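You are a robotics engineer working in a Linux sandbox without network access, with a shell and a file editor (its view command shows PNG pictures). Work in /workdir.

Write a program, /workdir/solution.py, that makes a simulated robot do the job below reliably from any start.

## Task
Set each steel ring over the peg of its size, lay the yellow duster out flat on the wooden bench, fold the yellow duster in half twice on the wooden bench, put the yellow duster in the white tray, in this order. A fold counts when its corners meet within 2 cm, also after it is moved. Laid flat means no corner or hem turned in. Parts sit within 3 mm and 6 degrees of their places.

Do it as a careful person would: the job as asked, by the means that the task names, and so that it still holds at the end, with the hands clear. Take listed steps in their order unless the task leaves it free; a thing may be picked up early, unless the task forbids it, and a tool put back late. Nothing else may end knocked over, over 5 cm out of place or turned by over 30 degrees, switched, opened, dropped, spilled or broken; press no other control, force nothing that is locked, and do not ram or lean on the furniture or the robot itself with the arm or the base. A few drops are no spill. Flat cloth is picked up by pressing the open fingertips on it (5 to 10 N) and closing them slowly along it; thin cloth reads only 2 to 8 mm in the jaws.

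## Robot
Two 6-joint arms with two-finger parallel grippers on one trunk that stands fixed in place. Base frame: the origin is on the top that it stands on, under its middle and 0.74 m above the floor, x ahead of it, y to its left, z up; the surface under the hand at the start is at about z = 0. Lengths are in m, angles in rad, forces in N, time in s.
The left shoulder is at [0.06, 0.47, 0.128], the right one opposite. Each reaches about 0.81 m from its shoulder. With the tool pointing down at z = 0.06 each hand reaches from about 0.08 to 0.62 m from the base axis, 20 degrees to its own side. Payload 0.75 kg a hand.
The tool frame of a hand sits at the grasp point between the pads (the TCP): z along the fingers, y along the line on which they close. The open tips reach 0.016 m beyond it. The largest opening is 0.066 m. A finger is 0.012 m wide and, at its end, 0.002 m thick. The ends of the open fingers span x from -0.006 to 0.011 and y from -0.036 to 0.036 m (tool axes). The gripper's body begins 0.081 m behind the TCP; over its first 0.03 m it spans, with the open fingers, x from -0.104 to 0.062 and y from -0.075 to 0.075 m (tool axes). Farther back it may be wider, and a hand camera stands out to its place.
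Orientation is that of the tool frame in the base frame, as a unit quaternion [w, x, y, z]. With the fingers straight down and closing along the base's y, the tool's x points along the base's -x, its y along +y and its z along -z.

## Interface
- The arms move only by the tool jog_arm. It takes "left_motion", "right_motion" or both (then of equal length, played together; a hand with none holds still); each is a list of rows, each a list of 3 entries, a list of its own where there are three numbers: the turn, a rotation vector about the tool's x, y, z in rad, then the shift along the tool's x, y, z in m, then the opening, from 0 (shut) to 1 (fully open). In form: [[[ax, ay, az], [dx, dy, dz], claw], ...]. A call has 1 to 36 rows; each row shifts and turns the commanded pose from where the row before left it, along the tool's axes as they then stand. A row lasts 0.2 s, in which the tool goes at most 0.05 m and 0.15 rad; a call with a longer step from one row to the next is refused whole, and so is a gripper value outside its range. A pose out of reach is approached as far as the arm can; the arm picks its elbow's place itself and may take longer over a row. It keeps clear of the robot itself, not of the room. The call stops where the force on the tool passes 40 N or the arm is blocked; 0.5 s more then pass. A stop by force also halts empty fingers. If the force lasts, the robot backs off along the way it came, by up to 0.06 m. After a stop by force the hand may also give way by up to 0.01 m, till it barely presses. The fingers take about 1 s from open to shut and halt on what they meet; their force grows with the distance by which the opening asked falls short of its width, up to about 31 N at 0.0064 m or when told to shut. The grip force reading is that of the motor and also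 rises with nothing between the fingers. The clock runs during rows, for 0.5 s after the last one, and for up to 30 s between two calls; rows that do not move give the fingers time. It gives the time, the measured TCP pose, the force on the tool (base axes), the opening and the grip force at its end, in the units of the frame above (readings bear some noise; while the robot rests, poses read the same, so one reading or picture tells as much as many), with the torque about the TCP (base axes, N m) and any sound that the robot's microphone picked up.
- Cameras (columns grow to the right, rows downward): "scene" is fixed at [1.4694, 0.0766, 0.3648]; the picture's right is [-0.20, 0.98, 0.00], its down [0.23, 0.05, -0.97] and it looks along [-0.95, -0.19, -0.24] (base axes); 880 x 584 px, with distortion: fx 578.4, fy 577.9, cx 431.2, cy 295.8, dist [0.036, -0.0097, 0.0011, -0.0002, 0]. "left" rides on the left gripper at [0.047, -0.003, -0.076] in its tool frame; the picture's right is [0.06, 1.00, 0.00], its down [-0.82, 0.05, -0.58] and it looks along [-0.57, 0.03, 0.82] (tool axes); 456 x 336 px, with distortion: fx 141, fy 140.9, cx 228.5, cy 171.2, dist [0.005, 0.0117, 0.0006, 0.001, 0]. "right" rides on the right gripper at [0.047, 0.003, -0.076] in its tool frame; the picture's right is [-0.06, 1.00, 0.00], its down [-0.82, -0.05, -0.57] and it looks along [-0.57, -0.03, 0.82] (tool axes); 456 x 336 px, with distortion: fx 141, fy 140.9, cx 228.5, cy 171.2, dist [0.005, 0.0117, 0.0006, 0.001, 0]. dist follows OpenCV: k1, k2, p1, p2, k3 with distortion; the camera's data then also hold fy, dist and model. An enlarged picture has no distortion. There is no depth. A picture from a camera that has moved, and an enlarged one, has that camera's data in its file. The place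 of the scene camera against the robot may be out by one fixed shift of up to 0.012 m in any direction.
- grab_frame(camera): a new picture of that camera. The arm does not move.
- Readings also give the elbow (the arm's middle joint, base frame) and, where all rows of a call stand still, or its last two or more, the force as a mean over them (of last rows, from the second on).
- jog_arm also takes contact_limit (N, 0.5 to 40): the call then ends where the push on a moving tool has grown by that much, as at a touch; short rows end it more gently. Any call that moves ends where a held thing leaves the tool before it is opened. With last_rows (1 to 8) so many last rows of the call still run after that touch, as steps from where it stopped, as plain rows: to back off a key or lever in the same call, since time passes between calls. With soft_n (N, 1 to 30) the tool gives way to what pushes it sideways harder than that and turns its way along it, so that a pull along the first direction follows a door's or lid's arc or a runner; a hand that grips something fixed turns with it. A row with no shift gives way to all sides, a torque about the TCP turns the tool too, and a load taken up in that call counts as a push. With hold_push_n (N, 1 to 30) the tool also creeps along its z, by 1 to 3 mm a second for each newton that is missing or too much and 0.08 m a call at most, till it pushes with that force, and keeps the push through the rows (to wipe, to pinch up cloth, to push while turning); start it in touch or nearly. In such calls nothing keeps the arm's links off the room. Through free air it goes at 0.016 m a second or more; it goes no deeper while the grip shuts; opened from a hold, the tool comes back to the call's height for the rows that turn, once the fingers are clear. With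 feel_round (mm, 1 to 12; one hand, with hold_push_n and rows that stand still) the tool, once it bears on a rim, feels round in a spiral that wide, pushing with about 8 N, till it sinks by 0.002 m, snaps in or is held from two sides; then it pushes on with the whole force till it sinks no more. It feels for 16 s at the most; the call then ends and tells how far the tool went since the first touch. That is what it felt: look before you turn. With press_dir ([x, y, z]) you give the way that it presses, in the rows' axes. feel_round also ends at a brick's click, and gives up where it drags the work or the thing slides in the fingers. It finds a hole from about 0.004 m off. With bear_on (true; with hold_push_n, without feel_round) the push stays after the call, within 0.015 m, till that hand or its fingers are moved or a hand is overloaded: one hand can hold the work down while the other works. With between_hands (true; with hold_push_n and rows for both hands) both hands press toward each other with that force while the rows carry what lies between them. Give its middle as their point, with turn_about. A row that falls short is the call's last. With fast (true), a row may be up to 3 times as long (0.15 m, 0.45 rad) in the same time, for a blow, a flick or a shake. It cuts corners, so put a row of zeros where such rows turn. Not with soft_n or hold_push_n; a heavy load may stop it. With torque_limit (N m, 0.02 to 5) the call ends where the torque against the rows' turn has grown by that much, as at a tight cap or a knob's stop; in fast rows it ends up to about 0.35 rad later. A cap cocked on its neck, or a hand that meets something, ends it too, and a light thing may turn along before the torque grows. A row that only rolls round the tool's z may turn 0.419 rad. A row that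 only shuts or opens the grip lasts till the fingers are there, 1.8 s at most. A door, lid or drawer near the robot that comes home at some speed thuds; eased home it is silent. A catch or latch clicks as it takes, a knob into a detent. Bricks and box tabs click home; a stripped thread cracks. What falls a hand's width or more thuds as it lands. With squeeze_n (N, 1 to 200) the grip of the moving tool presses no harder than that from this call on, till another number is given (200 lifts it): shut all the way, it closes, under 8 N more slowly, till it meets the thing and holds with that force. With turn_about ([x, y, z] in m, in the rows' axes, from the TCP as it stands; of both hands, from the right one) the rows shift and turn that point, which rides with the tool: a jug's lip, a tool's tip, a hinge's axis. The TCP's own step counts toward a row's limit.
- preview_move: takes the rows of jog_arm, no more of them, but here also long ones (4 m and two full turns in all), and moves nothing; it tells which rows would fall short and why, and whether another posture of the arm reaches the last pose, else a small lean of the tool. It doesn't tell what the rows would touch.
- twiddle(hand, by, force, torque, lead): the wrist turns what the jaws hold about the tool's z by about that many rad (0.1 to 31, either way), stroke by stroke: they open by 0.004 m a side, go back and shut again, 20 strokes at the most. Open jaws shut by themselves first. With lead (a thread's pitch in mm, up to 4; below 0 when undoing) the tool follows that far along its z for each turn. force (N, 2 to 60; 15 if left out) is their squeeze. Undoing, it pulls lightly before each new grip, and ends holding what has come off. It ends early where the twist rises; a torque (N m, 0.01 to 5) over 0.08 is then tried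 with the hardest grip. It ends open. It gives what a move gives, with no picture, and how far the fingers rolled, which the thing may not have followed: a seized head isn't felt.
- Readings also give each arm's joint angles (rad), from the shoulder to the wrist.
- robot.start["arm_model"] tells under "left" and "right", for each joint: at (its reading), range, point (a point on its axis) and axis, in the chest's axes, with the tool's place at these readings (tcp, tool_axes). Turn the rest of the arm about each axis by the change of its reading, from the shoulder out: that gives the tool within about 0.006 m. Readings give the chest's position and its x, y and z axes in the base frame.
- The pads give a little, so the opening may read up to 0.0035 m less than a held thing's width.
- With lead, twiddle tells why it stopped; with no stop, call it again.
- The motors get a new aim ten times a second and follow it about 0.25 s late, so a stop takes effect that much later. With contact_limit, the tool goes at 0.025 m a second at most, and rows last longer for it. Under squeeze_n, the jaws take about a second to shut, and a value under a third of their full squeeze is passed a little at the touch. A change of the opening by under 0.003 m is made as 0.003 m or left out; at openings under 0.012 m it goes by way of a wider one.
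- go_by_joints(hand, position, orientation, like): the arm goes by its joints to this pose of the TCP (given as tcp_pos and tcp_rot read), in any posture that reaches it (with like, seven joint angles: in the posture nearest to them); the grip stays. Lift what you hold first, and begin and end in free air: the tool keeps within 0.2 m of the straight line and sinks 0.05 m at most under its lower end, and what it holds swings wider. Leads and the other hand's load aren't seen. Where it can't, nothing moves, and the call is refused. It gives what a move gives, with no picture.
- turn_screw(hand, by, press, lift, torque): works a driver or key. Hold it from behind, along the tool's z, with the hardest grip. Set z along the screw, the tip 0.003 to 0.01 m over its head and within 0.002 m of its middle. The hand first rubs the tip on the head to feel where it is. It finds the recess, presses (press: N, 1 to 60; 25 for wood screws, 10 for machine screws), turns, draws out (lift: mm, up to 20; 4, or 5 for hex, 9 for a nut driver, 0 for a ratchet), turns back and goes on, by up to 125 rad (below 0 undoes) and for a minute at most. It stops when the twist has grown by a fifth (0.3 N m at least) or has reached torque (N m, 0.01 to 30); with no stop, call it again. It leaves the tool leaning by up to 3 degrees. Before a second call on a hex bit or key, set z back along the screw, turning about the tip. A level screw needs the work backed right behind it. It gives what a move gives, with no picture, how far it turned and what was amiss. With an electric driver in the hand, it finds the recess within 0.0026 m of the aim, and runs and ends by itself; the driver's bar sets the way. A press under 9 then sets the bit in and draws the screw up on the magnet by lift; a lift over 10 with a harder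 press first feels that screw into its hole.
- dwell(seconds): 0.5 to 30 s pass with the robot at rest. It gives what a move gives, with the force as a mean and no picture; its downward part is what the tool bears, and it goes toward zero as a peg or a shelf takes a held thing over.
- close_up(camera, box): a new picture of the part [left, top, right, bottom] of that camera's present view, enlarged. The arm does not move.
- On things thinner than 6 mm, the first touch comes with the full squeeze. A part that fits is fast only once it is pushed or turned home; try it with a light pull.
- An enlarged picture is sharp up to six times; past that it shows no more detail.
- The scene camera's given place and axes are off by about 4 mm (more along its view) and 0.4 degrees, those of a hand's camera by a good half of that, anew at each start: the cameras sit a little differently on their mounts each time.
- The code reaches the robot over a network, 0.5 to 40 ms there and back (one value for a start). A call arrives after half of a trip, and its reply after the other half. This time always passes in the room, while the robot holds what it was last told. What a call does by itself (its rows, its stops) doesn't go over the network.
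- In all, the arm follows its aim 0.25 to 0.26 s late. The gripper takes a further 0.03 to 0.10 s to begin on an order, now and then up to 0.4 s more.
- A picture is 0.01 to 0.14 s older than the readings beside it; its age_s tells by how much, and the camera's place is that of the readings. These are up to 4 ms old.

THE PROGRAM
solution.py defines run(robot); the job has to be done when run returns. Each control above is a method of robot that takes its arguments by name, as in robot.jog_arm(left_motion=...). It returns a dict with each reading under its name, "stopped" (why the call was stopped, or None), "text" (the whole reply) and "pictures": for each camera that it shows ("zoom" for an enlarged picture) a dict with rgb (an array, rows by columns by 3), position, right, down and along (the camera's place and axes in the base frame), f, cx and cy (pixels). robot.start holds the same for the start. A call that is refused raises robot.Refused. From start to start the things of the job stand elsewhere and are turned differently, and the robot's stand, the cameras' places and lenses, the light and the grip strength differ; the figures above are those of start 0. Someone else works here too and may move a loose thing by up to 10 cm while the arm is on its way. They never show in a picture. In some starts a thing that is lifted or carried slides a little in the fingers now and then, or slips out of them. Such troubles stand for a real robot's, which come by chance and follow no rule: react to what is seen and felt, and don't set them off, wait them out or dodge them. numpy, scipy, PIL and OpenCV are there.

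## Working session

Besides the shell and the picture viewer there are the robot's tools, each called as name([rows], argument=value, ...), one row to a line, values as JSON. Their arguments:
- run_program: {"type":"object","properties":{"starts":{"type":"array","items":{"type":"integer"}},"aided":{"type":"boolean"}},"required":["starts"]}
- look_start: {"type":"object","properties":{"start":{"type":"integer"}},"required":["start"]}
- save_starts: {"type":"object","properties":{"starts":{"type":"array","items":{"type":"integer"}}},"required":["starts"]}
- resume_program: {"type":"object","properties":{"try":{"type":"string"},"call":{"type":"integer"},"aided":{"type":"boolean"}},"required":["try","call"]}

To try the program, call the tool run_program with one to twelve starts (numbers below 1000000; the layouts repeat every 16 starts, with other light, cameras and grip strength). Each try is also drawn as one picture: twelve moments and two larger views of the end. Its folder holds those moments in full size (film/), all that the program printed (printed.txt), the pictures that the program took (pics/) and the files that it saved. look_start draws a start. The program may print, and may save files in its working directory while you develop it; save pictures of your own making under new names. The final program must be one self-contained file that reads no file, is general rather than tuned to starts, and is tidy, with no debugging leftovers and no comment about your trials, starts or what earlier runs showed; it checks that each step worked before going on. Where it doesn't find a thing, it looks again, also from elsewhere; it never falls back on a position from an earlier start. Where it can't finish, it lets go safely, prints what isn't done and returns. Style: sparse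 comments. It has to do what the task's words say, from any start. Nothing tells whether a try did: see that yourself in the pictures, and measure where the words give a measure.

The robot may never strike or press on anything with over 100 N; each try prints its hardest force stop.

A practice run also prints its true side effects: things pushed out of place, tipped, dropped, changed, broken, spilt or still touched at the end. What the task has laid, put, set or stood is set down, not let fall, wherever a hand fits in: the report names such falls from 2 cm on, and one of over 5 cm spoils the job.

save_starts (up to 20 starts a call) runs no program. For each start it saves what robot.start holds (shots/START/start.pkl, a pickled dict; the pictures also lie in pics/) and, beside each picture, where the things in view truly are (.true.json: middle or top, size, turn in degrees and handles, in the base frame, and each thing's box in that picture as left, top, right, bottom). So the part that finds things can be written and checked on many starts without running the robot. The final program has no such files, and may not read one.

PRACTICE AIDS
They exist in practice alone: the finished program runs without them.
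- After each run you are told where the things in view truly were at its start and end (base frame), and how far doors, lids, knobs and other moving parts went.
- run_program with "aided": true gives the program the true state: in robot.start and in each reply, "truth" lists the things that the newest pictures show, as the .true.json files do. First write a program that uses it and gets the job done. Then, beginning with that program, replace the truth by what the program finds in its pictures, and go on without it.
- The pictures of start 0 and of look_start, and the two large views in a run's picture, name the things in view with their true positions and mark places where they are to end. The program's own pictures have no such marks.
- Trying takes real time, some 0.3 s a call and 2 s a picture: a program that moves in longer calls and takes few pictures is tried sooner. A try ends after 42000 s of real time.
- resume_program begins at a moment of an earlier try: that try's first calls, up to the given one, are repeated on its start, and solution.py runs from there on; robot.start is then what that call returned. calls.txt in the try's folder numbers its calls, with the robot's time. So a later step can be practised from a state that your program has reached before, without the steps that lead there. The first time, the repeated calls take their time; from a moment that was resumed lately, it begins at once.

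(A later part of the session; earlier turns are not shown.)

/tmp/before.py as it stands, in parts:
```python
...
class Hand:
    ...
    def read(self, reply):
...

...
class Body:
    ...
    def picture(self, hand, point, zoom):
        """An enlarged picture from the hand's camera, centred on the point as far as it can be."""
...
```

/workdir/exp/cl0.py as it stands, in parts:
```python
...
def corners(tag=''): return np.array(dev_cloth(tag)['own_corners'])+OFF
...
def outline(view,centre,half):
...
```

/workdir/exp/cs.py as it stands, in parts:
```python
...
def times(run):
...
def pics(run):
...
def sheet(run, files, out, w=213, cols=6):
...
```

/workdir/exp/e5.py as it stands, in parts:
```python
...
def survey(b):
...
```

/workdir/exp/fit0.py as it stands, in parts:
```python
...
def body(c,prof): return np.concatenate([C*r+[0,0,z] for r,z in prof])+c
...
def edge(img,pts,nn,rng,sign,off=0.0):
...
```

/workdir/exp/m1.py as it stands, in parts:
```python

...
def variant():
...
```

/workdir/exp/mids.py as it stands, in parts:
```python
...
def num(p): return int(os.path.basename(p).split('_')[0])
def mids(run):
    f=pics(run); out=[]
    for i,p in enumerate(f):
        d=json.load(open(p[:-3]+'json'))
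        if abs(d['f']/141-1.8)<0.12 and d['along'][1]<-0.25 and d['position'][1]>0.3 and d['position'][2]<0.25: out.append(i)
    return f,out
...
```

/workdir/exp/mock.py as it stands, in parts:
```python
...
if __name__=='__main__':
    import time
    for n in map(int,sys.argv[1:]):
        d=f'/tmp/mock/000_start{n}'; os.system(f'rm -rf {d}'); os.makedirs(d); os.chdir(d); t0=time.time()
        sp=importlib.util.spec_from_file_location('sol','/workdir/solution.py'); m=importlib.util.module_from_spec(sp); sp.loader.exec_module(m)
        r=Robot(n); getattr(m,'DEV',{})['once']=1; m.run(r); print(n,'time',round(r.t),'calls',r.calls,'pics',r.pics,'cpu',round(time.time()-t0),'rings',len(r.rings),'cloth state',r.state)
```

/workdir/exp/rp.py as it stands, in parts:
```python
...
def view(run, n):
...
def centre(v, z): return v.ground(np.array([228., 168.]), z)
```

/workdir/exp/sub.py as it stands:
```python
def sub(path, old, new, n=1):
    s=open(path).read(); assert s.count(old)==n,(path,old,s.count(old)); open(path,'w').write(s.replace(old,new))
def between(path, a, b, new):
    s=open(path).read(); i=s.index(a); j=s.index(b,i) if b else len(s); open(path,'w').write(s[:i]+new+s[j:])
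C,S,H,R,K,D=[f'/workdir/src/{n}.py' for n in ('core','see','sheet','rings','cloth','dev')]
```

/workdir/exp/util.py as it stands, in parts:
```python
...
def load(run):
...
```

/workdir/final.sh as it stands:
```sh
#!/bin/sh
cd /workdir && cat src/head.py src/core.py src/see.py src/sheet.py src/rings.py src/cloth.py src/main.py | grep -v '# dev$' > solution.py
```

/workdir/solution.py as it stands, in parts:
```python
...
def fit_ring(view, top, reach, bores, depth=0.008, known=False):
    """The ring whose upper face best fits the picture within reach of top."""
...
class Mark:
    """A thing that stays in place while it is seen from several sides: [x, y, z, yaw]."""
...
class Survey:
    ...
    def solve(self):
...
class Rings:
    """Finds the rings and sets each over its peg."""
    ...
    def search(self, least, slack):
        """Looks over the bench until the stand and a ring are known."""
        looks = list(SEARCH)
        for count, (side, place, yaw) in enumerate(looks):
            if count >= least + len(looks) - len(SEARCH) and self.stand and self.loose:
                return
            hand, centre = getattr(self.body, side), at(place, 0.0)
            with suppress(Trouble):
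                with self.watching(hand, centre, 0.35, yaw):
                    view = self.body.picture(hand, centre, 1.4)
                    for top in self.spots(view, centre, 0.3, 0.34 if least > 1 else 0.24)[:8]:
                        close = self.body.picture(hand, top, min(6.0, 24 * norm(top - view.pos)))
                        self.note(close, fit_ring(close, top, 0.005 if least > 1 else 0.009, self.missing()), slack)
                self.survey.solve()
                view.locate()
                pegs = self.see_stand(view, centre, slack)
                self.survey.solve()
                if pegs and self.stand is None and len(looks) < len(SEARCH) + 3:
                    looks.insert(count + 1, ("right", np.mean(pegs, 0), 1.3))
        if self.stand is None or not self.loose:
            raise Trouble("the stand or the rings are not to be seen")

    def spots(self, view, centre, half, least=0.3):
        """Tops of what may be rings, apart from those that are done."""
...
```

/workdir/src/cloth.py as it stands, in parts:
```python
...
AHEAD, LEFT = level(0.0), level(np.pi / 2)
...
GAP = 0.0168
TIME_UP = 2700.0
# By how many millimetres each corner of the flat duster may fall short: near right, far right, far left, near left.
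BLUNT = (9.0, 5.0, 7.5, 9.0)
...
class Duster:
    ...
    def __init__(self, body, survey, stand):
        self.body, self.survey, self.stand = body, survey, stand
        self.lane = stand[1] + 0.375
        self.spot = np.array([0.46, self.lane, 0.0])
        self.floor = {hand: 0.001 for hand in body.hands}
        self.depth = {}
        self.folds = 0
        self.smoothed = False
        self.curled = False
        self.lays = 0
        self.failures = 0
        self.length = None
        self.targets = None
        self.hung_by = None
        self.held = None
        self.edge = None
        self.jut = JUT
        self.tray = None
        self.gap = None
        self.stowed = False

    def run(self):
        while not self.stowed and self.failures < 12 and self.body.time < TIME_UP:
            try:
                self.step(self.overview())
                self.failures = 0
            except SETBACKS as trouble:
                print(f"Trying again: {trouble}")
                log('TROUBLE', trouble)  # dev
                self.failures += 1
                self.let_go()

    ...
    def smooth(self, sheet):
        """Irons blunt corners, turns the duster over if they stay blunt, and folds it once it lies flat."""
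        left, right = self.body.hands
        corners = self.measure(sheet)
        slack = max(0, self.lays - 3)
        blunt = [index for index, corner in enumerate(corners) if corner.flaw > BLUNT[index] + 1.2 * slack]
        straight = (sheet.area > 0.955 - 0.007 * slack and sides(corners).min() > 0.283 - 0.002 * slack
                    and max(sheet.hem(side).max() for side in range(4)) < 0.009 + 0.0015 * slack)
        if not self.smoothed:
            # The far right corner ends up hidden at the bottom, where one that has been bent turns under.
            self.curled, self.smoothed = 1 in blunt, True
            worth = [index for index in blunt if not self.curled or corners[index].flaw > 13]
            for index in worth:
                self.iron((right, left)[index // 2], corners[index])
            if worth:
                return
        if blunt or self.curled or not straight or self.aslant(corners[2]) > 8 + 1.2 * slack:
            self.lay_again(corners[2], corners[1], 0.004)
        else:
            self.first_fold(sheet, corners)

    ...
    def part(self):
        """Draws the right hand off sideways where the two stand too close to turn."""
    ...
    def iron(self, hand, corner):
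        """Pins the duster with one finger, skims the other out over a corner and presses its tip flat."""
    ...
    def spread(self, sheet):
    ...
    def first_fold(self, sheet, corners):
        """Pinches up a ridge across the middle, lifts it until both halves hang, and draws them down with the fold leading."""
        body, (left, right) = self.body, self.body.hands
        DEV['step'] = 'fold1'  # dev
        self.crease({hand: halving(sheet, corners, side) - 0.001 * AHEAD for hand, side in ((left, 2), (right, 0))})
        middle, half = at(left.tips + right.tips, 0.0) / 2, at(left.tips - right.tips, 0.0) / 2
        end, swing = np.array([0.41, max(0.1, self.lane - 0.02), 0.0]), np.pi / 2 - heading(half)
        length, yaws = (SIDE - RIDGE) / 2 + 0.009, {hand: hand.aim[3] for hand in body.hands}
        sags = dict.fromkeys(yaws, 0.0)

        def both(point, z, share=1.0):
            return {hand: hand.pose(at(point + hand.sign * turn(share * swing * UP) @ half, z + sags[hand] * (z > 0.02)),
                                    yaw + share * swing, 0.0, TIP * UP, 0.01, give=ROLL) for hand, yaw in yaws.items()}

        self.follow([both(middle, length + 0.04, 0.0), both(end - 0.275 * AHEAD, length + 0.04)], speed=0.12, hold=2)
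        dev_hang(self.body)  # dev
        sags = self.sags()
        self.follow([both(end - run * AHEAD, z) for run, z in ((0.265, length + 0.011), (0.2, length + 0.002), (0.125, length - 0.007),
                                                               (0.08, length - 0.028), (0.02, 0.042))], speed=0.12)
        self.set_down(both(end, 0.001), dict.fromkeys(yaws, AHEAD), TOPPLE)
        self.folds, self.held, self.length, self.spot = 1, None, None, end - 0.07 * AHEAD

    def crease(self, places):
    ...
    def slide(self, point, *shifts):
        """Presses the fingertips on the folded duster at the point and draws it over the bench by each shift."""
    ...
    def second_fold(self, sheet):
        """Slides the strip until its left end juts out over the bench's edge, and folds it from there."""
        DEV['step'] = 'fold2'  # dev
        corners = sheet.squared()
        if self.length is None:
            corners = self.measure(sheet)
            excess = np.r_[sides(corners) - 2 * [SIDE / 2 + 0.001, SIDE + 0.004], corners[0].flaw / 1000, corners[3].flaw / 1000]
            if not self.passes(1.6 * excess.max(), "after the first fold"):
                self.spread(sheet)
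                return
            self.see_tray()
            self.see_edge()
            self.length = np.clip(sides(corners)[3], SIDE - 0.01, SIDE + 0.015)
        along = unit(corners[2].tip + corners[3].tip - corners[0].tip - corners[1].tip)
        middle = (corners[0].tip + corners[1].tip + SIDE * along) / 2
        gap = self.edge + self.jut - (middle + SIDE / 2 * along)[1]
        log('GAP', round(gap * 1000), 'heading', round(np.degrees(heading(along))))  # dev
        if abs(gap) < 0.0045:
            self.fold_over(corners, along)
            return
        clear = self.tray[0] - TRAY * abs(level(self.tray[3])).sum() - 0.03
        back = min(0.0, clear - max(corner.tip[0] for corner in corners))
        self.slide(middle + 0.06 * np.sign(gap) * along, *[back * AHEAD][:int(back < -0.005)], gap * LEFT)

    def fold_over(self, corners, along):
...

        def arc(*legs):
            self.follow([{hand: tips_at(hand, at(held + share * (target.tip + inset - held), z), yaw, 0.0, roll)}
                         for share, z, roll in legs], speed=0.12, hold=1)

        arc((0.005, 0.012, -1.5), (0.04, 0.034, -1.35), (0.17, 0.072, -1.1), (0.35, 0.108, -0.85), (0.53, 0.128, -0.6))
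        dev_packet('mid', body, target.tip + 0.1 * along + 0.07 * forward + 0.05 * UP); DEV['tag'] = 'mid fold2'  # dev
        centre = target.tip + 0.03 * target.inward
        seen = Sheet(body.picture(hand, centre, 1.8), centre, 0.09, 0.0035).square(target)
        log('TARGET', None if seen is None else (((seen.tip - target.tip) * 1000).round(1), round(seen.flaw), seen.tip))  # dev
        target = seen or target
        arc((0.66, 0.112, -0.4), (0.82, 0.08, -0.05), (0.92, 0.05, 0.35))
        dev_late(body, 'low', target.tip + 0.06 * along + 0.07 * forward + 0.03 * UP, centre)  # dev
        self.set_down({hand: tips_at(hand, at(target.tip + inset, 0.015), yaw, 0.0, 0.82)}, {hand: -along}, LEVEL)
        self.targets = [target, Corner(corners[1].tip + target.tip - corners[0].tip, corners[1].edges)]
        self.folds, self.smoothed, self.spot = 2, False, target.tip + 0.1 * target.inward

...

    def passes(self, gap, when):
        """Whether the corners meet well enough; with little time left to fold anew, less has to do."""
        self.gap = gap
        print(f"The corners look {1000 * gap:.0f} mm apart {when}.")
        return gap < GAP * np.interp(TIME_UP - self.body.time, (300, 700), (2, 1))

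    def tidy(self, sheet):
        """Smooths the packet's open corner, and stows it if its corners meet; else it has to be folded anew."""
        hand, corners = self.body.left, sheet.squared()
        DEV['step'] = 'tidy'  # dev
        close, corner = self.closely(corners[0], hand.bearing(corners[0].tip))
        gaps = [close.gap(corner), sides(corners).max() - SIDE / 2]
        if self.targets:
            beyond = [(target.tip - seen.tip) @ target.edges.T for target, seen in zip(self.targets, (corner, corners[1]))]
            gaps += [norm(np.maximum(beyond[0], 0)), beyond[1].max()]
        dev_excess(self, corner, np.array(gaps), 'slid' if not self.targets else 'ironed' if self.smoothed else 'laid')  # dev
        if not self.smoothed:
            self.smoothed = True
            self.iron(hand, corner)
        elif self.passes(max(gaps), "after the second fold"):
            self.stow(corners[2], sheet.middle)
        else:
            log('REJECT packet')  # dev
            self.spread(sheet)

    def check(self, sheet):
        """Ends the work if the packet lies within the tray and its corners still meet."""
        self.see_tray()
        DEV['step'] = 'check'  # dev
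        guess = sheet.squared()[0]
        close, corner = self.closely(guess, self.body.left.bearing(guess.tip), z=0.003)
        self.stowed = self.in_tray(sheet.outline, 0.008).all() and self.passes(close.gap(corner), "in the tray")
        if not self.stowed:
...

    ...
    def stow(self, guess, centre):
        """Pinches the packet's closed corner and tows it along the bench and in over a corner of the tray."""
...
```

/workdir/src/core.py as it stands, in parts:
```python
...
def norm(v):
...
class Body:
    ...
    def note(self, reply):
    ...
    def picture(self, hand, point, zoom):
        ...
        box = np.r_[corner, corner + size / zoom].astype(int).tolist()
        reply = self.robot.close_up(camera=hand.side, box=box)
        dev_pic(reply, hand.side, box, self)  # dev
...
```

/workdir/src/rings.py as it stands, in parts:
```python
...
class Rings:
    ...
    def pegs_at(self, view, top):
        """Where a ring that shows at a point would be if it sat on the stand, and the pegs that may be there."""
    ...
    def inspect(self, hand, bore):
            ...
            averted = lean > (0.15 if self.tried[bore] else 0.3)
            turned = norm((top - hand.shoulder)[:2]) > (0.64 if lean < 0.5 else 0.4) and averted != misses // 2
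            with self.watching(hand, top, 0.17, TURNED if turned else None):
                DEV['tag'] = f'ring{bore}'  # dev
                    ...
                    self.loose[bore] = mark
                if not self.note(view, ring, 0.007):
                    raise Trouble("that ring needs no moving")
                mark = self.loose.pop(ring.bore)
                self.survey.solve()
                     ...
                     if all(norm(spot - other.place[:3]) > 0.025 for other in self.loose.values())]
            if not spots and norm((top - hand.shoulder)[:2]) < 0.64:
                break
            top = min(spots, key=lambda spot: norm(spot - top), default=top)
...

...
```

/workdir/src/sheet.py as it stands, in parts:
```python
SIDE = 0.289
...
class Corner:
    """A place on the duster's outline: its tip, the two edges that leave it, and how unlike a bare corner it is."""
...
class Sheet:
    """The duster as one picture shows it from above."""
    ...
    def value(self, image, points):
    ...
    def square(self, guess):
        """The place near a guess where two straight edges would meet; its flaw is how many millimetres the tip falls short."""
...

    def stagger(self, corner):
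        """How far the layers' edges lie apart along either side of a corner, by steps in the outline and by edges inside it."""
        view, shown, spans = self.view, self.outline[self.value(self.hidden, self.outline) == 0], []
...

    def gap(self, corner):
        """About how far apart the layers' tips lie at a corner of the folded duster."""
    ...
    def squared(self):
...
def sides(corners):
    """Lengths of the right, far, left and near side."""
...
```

View /tmp/cs.png

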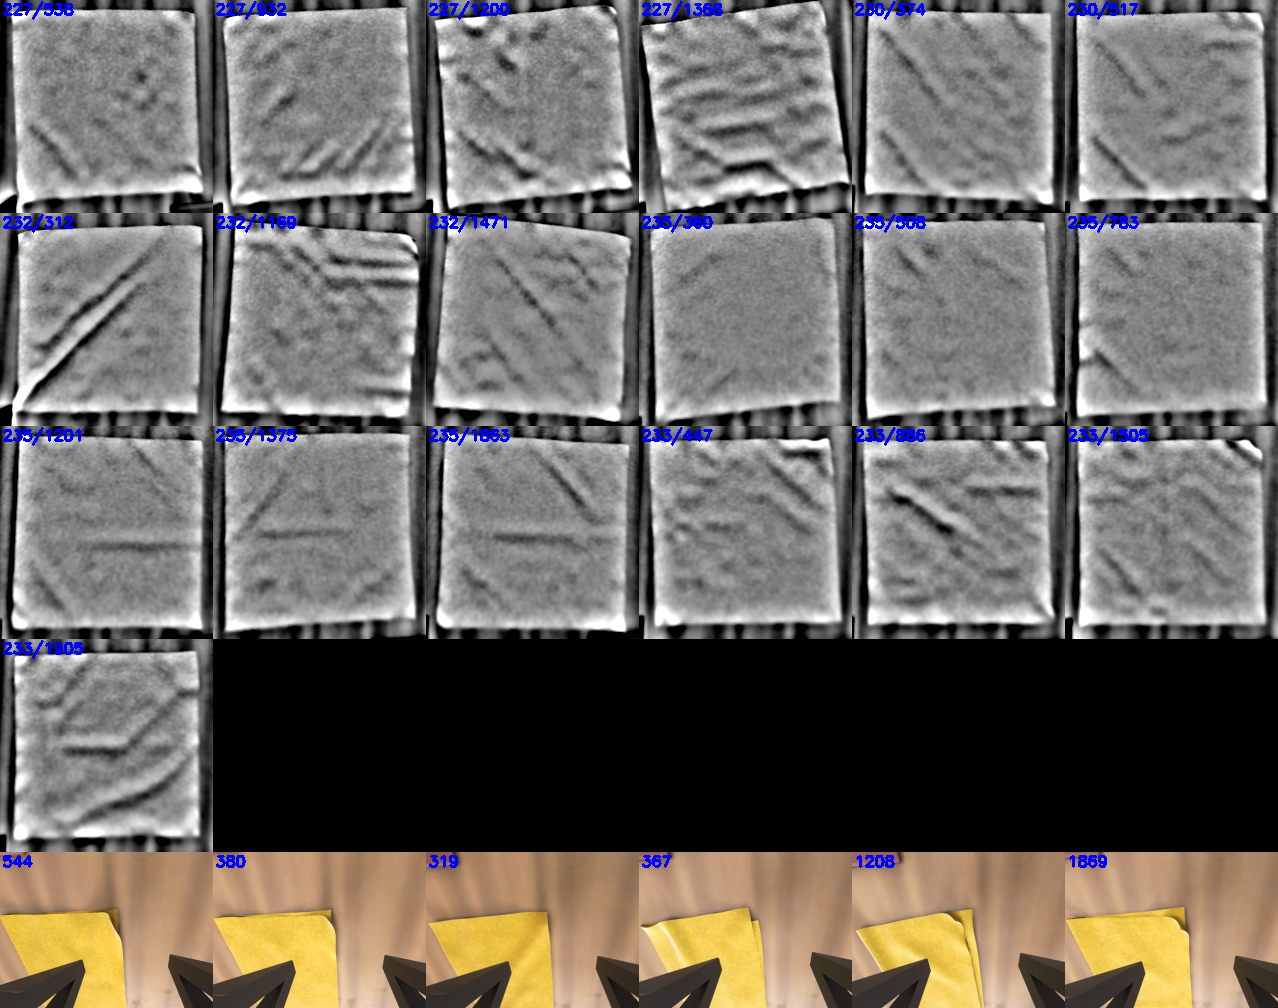

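```bash
cd /workdir && python3 - <<'E'
exec(open('exp/sub.py').read())
sub(H,'''    def stagger(self, corner):
''','''    def uncovered(self, guess):
        """The tip of a corner near a guess, where a carried flap may hide most of its near edge."""
        tip, shown = guess.tip, self.outline[self.value(self.hidden, self.outline) == 0]
        for band in (0.03, 0.015):
            for along, aside, rank in ((*guess.edges[::-1], 85), (*guess.edges, 50)):
                runs, depths = (shown - tip) @ along, (shown - tip) @ aside
                slices = [depths[(abs(runs - run) < 0.002) & (abs(depths) < band)] for run in np.arange(0.01, 0.07, 0.004)]
                rim = [part.min() for part in slices if len(part)]
                if len(rim) < 3:
                    return guess
                tip = tip + np.percentile(rim, rank) * aside
        return Corner(tip, guess.edges)

    def stagger(self, corner):
''')
sub(K,'''        seen = Sheet(body.picture(hand, centre, 1.8), centre, 0.09, 0.0035).square(target)
        log('TARGET', None if seen is None else (((seen.tip - target.tip) * 1000).round(1), round(seen.flaw), seen.tip))  # dev
        target = seen or target
''','''        target = Sheet(body.picture(hand, centre, 1.8), centre, 0.09, 0.0035).uncovered(target)
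''')
sub(K,'''            if not self.passes(1.6 * excess.max(), "after the first fold"):
                self.spread(sheet)
                return
''','''            if not self.passes(1.6 * excess.max(), "after the first fold"):
                if self.smoothed or 1.6 * excess[:4].max() > GAP or self.gap > 2.2 * GAP:
                    self.spread(sheet)
                    return
                self.smoothed = True
                for hand, corner in ((self.body.right, corners[0]), (self.body.left, corners[3])):
                    if 1.6 * corner.flaw / 1000 > GAP:
                        self.iron(hand, corner)
                return
''')
sub(K,'''        self.folds, self.held, self.length, self.spot = 1, None, None, end - 0.07 * AHEAD
''','''        self.folds, self.smoothed, self.spot = 1, False, end - 0.07 * AHEAD
        self.held = self.length = None
''')
sub(K,'''    def passes(self, gap, when):
''','''    def passes(self, gap, when, limit=GAP):
''')
sub(K,'''        return gap < GAP * np.interp(''','''        return gap < limit * np.interp(''')
sub(K,'''self.passes(close.gap(corner), "in the tray")''','''self.passes(close.gap(corner), "in the tray", 1.1 * GAP)''')
E
cat > exp/midt2.py <<'E'
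exec(open('exp/rp.py').read())
sys.path.insert(0,'exp'); from mids import mids, num; import glob
for run in sorted(glob.glob('runs/034_start*')):
    f,m=mids(run); run=run[5:]
    for i in m:
        o=view(run,num(f[i-3])); cs=S.Sheet(o,centre(o,0.004),0.3,0.004).squared()
        v=view(run,num(f[i])); ce=centre(v,0.0035)-[0.023,0.004,0]; g=S.Corner(ce-0.03*cs[0].inward,cs[0].edges); sh=S.Sheet(v,ce,0.09,0.0035)
        b=sh.uncovered(g); res=[(sh.uncovered(S.Corner(b.tip+[dx,dy,0],b.edges)).tip-b.tip)[:2]*1000 for dx in (-.012,0,.012) for dy in (-.012,0,.012)]
        print(run[-3:],num(f[i]),'old-new',((sh.square(b).tip-b.tip)[:2]*1000).round(1),'spread',np.abs(res).max(0).round(1))
E
sh final.sh && python3 exp/midt2.py | paste - - | cut -c1-150
python3 - <<'E'
import sys; sys.path.insert(0,'/workdir/exp')
from mids import *
files=[]
for s,a,b in ((232,425,1130),(233,950,1460)):
    for p in pics(f'/workdir/runs/034_start{s}'):
        d=json.load(open(p[:-3]+'json'))
        if a<=num(p)<=b and d['f']/141<1.9: files.append(p)
print(len(files)); sheet('',files,'/tmp/cs.png',142,9)
E
```

```text
224 508 old-new [-0.4 -0.5] spread [0. 0.]	225 391 old-new [-0.1 -0.4] spread [0. 0.]
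226 384 old-new [-1. -0.] spread [0. 0.]	227 1406 old-new [-0.9 -0.2] spread [0. 0.]
228 1700 old-new [-1.3  0.2] spread [0. 0.]	229 416 old-new [-1.4  0.6] spread [0. 0.]
230 555 old-new [-0.2 -0.4] spread [0. 0.]	231 760 old-new [-0.7 -0. ] spread [0. 0.]
232 366 old-new [-1.  0.] spread [0. 0.]	233 487 old-new [-0.2  0.4] spread [0. 0.]
233 926 old-new [-21.5   0. ] spread [0. 0.]	233 1543 old-new [-0.1  0.2] spread [0. 0.]
234 721 old-new [-1.9  0.2] spread [0. 0.]	235 820 old-new [-1.9  0.8] spread [0. 0.]
235 1413 old-new [-21.1  -2.4] spread [0. 0.]	
50
```

View /tmp/cs.png

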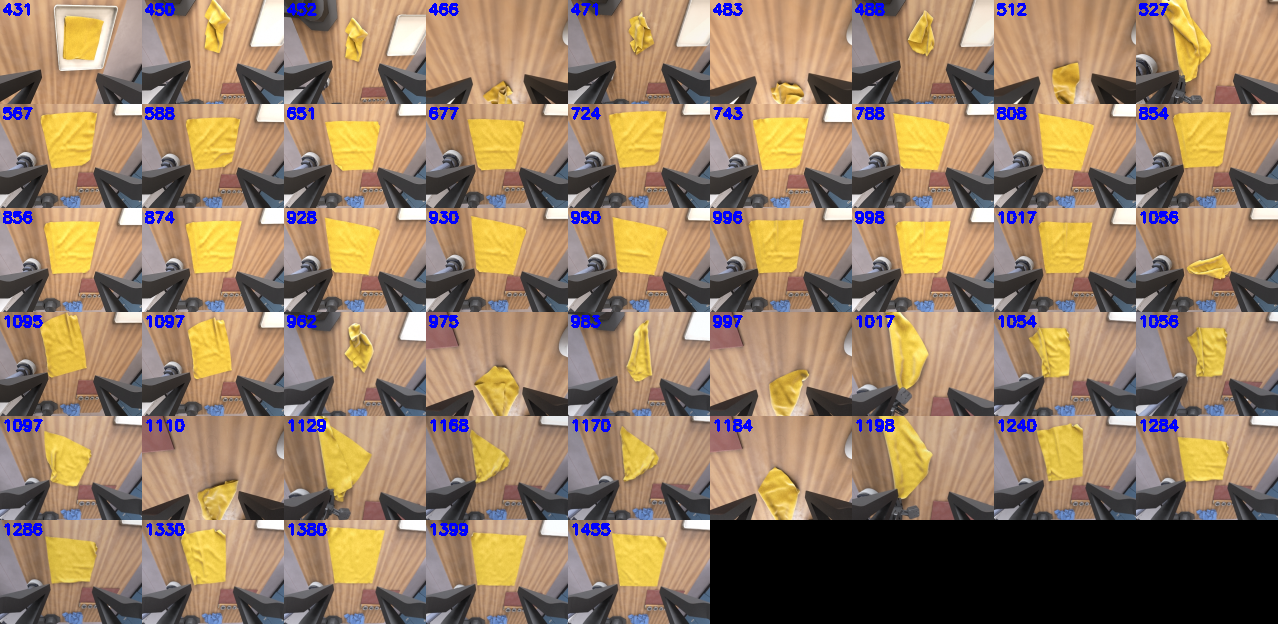

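```bash
cd /workdir && python3 - <<'E'
import sys; sys.path.insert(0,'/workdir/exp')
from mids import *
files=[]
for s,a,b in ((232,565,1030),):
    for p in pics(f'/workdir/runs/034_start{s}'):
        d=json.load(open(p[:-3]+'json'))
        if a<=num(p)<=b and d['f']/141>1.9 and d['position'][1]<0.05: files.append(p)
t=[]
for p in files:
    d=json.load(open(p[:-3]+'json')); im=cv2.resize(cv2.imread(p)[60:250,130:330],(128,122),interpolation=cv2.INTER_AREA)
    cv2.putText(im,f"{num(p)}{'N' if d['position'][0]<0.3 else 'F'}",(2,12),0,0.45,(255,0,0),1); t.append(im)
while len(t)%10: t.append(0*t[0])
cv2.imwrite('/tmp/cs.png',np.vstack([np.hstack(t[i:i+10]) for i in range(0,len(t),10)])); print(len(files))
E
```

```text
41
```

View /tmp/cs.png

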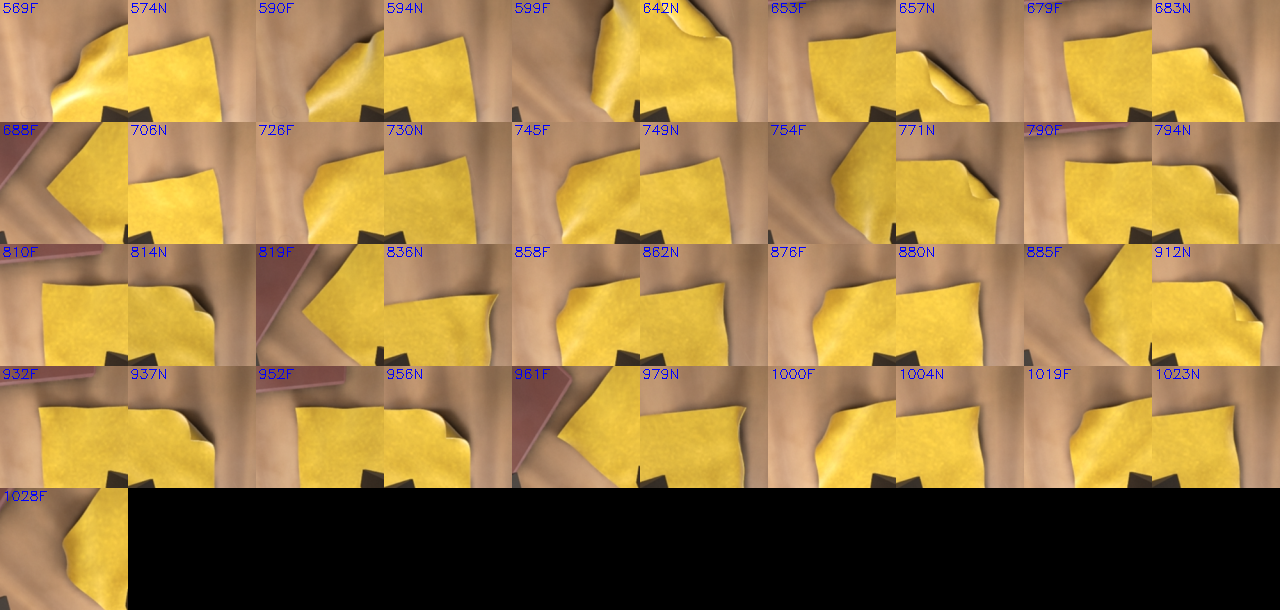

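```bash
cd /workdir && cat > exp/tl.py <<'E'
import sys; sys.path.insert(0,'/workdir/exp')
from mids import *
for run in sorted(glob.glob(f'runs/{sys.argv[1]}_start*')):
    T=times(run); cu=[k for k in sorted(T) if T[k][1]=='close_up']; f,m=mids(run); D=[json.load(open(p[:-3]+'json')) for p in f]
    z=[d['f']/141 for d in D]; ev=[]
    for i,d in enumerate(D[:-5]):
        t=T[cu[i]][0]; p=d['position']
        if i in m: ev.append(f'M{t:.0f}')
        elif abs(z[i]-2)<.12 and abs(z[i+1]-2)<.12 and cu[i+1]==cu[i]+1: ev.append('L')
        elif abs(z[i]-1.8)<.1 and p[1]<0.1 and 0.22<p[2]<0.4 and abs(p[0]-0.25)<0.1 and d['along'][1]>0.1: ev.append('o')
        elif abs(z[i]-0.75/0.42)<.06 and p[2]>0.35 and abs(p[0]-0.3)<0.06 and ev and ev[-1]=='o': ev.append('d')
        elif abs(z[i]-0.75/0.44)<.06 and p[2]>0.3 and all(abs(q-2)<.12 for q in z[i+1:i+5]): ev.append(f' F{t:.0f} ')
        elif abs(z[i]-1.5)<.05 and p[2]>0.35 and not ev: ev.append(f'{t:.0f}: ')
        elif abs(z[i]-1.5)<.05 and p[2]>0.35 and all(abs(q-2)<.12 for q in z[i+1:i+5]) and cu[i+2]>cu[i+1]+1: ev.append('.')
    print(run[-3:],''.join(ev).replace('M',' M').replace('  ',' '))
E
python3 exp/tl.py 034
```

```text
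224 226: ododod. F554 M611
225 243: od. F394 M451
226 200: od.. F380 M436
227 174: od..L..L..L. F648 odod..L.L..L. F1227 oLodLL. F1641 ood.. F1903 M1960
228 467: odood.L. F809 odLL..L..L. F1326 ood.L. F1633 od.. F1857 oodL.L. F2221 M2279
229 248: od.. F424 M481
230 196: od.L. F416 od.. F632 M688
231 201: odododododod..L. F933 M992
232 182: od. F334 M408oood..L..L..L..L..L..L..LLL. F1576 ododod..L.. F2050 ododoodL..LL..
233 220: odod.L. F500 M559odododod..L. F1160 M1220oodLododLLL..L.. F2100 M2164odod..L..L. F2692 
234 603: od. F750 M812
235 258: od. F409 LL.. F634 od..L..L.. F1046 M1103odL..L..L.L. F1677 od.L. F1952 M2010od..L..L.L..L.L. F2697 
```

```bash
cd /workdir && python3 - <<'E'
import sys; sys.path.insert(0,'/workdir/exp')
from mids import *
files=[]
for s,a,b in ((231,185,640),(224,215,440)):
    run=f'/workdir/runs/034_start{s}'
    for p in pics(run):
        d=json.load(open(p[:-3]+'json'))
        if a<=num(p)<=b and (d['f']/141<1.9 or d['position'][0]>0.2) and d['f']/141<2.1: files.append(p)
print(len(files)); sheet('',files,'/tmp/cs.png',142,9)
E
```

```text
53
```

View /tmp/cs.png

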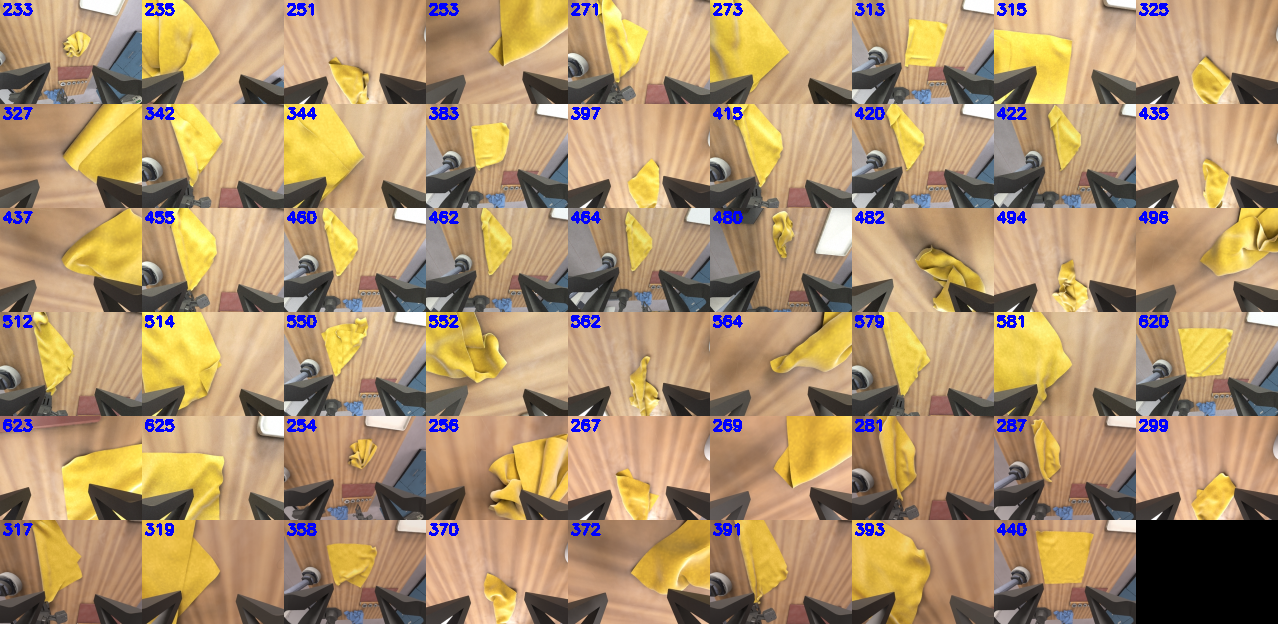

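```bash
cd /workdir && cat > exp/drag.py <<'E'
exec(open('exp/rp.py').read())
sys.path.insert(0,'exp'); from mids import mids, num; import glob
for run in sorted(glob.glob('runs/034_start*')):
    f,m=mids(run); run=run[5:]
    for i in m:
        c=[]
        for k in (1,3):
            v=view(run,num(f[i+k])); c.append(np.array([x.tip for x in S.Sheet(v,centre(v,0.006),0.3,0.006).squared()]))
        print(run[-3:],num(f[i]),((c[1]-c[0])[:,:2]*1000).round().astype(int).tolist())
E
python3 exp/drag.py | paste - -; cat src/main.py; cat src/head.py | head -20; sed -n '/^class Body/,/    def other/p' src/core.py
```

```text
224 508 [[-4, 1], [-3, -5], [2, -5], [2, 0]]	225 391 [[-5, -4], [-4, -7], [0, -5], [-1, -2]]
226 384 [[-1, 1], [-2, -3], [1, -3], [2, 0]]	227 1406 [[-3, 1], [-2, -6], [4, -5], [3, 1]]
228 1700 [[-2, 1], [-2, -4], [2, -5], [2, -1]]	229 416 [[-1, 0], [1, -1], [2, -1], [2, 0]]
230 555 [[-4, -1], [-5, -9], [3, -10], [3, -3]]	231 760 [[-4, 1], [-5, -5], [1, -6], [2, 1]]
232 366 [[-8, 2], [-8, -7], [0, -8], [0, 1]]	233 487 [[-3, -6], [-3, -2], [-3, -4], [-3, -2]]
233 926 [[-9, -2], [-6, -1], [-8, -1], [-6, -2]]	233 1543 [[-4, 0], [-4, -7], [1, -7], [3, -1]]
234 721 [[-3, 2], [-2, -4], [1, -5], [2, 0]]	235 820 [[-11, -7], [-10, -10], [-5, -12], [-6, -8]]
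235 1413 [[-9, 6], [-6, -16], [13, -10], [11, 5]]	


def run(robot):
    body = Body(robot)
    rings = Rings(body)
    rings.run()
    undone = [f"the {bore} mm ring is not on its peg" for bore in rings.missing()]
    if rings.stand is None:
        undone.append("the duster has not been touched")
    else:
        duster = Duster(body, rings.survey, rings.stand.place)
        duster.run()
        if not duster.stowed:
            undone.append("the duster does not lie folded in the tray")
        elif duster.gap > 0.02:
            undone.append("the duster's corners do not meet within 2 cm")
    for hand in body.hands:
        with suppress(Trouble):
            body.travel({hand: hand.rest})
    print("Not done: " + "; ".join(undone) if undone else "The job is done.")
"""Sets the steel rings over their pegs, lays the duster flat, folds it twice and puts it in the tray.

Everything is found with the hand cameras; sightings of things that stay in place also tell the arms' errors.
"""
class Body:
    """Moves the hands, keeps track of their commanded poses and takes their pictures."""

    def __init__(self, robot):
        self.robot = robot
        self.left = Hand("left", robot.start)
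        self.right = Hand("right", robot.start)
        self.hands = (self.left, self.right)
        self.stopped = False
        self.time = robot.start["time"]

    def other(self, hand):
```

```bash
cd /workdir && grep -n 'time\.\(time\|mono\)' src/dev.py exp/m1.py | head -3 | cut -c1-200; sed -n 1,14p src/core.py; python3 - <<'E'
exec(open('exp/sub.py').read())
between(K,'''        gaps = [close.gap(corner), sides(corners).max() - SIDE / 2]''','''            self.stow(corners[2], sheet.middle)''','''        if not self.smoothed:
            # Until ironing moves the packet, the corners that the upper layers cover lie where they were last seen.
            beyond = [(target.tip - seen.tip) @ target.edges.T for target, seen in zip(self.targets, (corner, corners[1]))]
            self.covered, self.smoothed = 1.2 * max(norm(np.maximum(beyond[0], 0)), beyond[1].max()), True
            self.iron(hand, corner)
        elif self.passes(max(close.gap(corner), sides(corners).max() - SIDE / 2, self.covered), "after the second fold"):
''')
sub(K,'''            self.targets = None
            self.slide(''','''            self.slide(''')
sub(K,'''        self.targets = None
        self.hung_by''','''        self.targets = None
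        self.covered = 0.0
        self.hung_by''')
sub(K,'TIME_UP = 2700.0\n','')
sub(K,'self.body.time < TIME_UP','self.body.time_left() > 0')
sub(K,'np.interp(TIME_UP - self.body.time,','np.interp(self.body.time_left(),')
sub(C,'''        self.time = robot.start["time"]

''','''        self.time = robot.start["time"]
        self.began = time.time()

    def time_left(self):
        """Seconds on the robot's clock that fit into the real time allowed, at the pace at which it has run so far."""
        pace = (time.time() - self.began + 1.0) / (self.time + 1.0)
        return min(ROBOT_TIME, REAL_TIME / pace) - self.time

''')
sub(R,'''                if not self.note(view, ring, 0.007):
                    raise''','''                if not self.note(view, ring, 0.007):
                    self.loose.pop(bore, None)
                    raise''')
E
grep -n '^[A-Z_, ]* = ' src/core.py | cut -c1-90; cat final.sh
```

```text
src/dev.py:3:_T0 = time.time()
src/dev.py:13:    if time.time() - _T0 > DEV.get('limit', 1e9): raise SystemExit
src/dev.py:15:    s = f"  [{time.time()-_T0:.0f}s t={r['time']:.1f} #{DEV['n']}]"
from contextlib import contextmanager, suppress
from itertools import permutations

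import cv2
import numpy as np
from scipy.ndimage import gaussian_filter1d, maximum_filter
from scipy.optimize import least_squares
from scipy.spatial.transform import Rotation

UP = np.array([0.0, 0.0, 1.0])
DOWN = np.diag([-1.0, 1.0, -1.0])
TIP = 0.016
JAW = 0.066
TILT, ROLL, BOTH = (1, 0), (0, 1), (1, 1)
10:UP = np.array([0.0, 0.0, 1.0])
11:DOWN = np.diag([-1.0, 1.0, -1.0])
12:TIP = 0.016
13:JAW = 0.066
14:TILT, ROLL, BOTH = (1, 0), (0, 1), (1, 1)
15:UPPER_ARM, FOREARM, WRIST = 0.306, 0.3, 0.2
17:ARM_ERRORS = np.r_[[0.011] * 3, [0.035] * 3, [0.004] * 3, [0.005] * 3, [0.002] * 3]
19:SAG = np.array([0.0, 0.018, 0.003, 0.0, 0.004, 0.002])
20:PLAY = np.array([0.007, 0.022, 0.025, 0.02, 0.014, 0.013])
22:BULK = np.array([[0, 0.022, -0.015, 0.025], [0, -0.022, -0.015, 0.025], [0, 0.038, -0.0
31:SETBACKS = (Trouble, ValueError, IndexError)
#!/bin/sh
cd /workdir && cat src/head.py src/core.py src/see.py src/sheet.py src/rings.py src/cloth.py src/main.py | grep -v '# dev$' > solution.py
```

```bash
cd /workdir && python3 - <<'E'
exec(open('exp/sub.py').read())
sub(C,'from contextlib import contextmanager, suppress\n','import time\nfrom contextlib import contextmanager, suppress\n')
sub(C,'UP = np.array([0.0, 0.0, 1.0])\n','ROBOT_TIME, REAL_TIME = 4500.0, 14700.0\nUP = np.array([0.0, 0.0, 1.0])\n')
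sub(R,'''            turned = norm((top - hand.shoulder)[:2]) > (0.64 if lean < 0.5 else 0.4) and averted != misses // 2
''','''            remote = norm((top - hand.shoulder)[:2]) > (0.64 if lean < 0.5 else 0.4)
            turned = remote and averted != misses % 2
''')
sub(R,'''            if not spots and norm((top - hand.shoulder)[:2]) < 0.64:
''','''            if not spots and (misses or not remote):
''')
E
sh final.sh && python3 exp/lint.py | head -3 && diff src/final_v13.txt solution.py | grep -c '^[<>]'; timeout 500 python3 exp/mock.py 224 233 2>&1 | tail -12 | cut -c1-200
python3 - <<'E'
exec(open('/workdir/exp/rp.py').read())
import types
for run, bores, ns in (('034_start234',[12],(189,229,244,286,328,331,344,356,370)),('034_start228',[16,30],(138,159,176,202))):
  for n in ns:
    v=view(run,n); r=S.fit_ring(v,centre(v,0.022),0.009,bores); print(n,r.bore,'%.2f'%r.score,end='; ')
print()
R=S.Rings(types.SimpleNamespace(hands=()))
R.seated={8,12,20,24}; R.survey.add=lambda *a,**k: None
for stand in (None,S.Mark([0.41,-0.312,S.PEG_TOP,0.08],S.PEG_TOP,0.0003)):
  R.stand=stand
  for n in (202,204,205,208,212):
    v=view('034_start228',n); r=S.fit_ring(v,centre(v,0.022),0.009,[16,30]); print(n,r.bore,R.pegs_at(v,r.top)[1],R.note(v,r,0.012),end='; ')
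  print(len(R.spots(view('034_start228',201),np.array([0.53,-0.26,0]),0.3,0.24)))
E
```

```text
unused []
attrs never read set()
long []
103
The corners look 2 mm apart after the first fold.
The corners look 2 mm apart after the second fold.
The corners look 3 mm apart after the second fold.
The corners look 2 mm apart in the tray.
The job is done.
224 time 429 calls 356 pics 95 cpu 17 rings 6 cloth state 7
The corners look 2 mm apart after the first fold.
The corners look 2 mm apart after the second fold.
The corners look 2 mm apart after the second fold.
The corners look 2 mm apart in the tray.
The job is done.
233 time 423 calls 351 pics 92 cpu 17 rings 6 cloth state 7
189 12 0.61; 229 12 0.20; 244 12 0.87; 286 12 0.63; 328 12 0.20; 331 12 0.08; 344 12 0.12; 356 12 0.10; 370 12 0.09; 138 30 0.88; 159 30 0.90; 176 30 0.91; 202 16 0.92; 
202 16 [30, 24, 20, 16, 12, 8] False; 204 30 [30, 24, 20, 16, 12, 8] False; 205 16 [30, 24, 20, 16, 12, 8] False; 208 30 [30, 24, 20, 16, 12, 8] False; 212 16 [30, 24, 20, 16, 12, 8] False; 0
202 16 [] True; 204 30 [24] False; 205 16 [12] False; 208 30 [24] False; 212 16 [12] False; 4
```

```bash
cd /workdir && cp solution.py /tmp/keep.py && python3 - <<'E'
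s=open('/workdir/solution.py').read()
a='        self.survey.solve()\n        corners = [Corner(marks[index].place'
assert s.count(a)==1
s=s.replace(a,'        if self.folds == 1 and not self.smoothed: flaws[0] = flaws[3] = 13.0\n'+a)
open('/workdir/solution.py','w').write(s)
E
timeout 300 python3 exp/mock.py 224 2>&1 | tail -8 | cut -c1-200; cp /tmp/keep.py solution.py; sh final.sh; cmp solution.py /tmp/keep.py && md5sum solution.py; cp solution.py src/final_v14.txt; for f in core see sheet rings cloth main; do cp src/$f.py src/${f}_v14.py; done
diff src/final_v13.txt solution.py | grep '^>' | sed -n '1,200p' | cut -c1-170 | grep -n 'search\|first\|least' | head -20
```

```text
The corners look 21 mm apart after the first fold.
The corners look 2 mm apart after the first fold.
The corners look 4 mm apart after the second fold.
The corners look 2 mm apart after the second fold.
The corners look 2 mm apart in the tray.
The job is done.
224 time 462 calls 379 pics 100 cpu 18 rings 6 cloth state 7
7c3841e9ca4ee1a9ea4963941c5c4e63  solution.py
25:>         self.searches = 0
27:>                     self.search(count == 0)
28:>     def search(self, first):
29:>         """Looks over the bench until the stand and a ring are known; each search that leads nowhere makes the next longer."""
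30:>         least, slack = (6, 0.05) if first else (1 + 4 * self.searches, 0.012)
31:>         self.searches += not first
32:>                     for top in self.spots(view, centre, 0.3, 0.34 if first else 0.24)[:8]:
33:>                         self.note(close, fit_ring(close, top, 0.005 if first else 0.009, self.missing()), slack)
51:>             self.searches = 0
```

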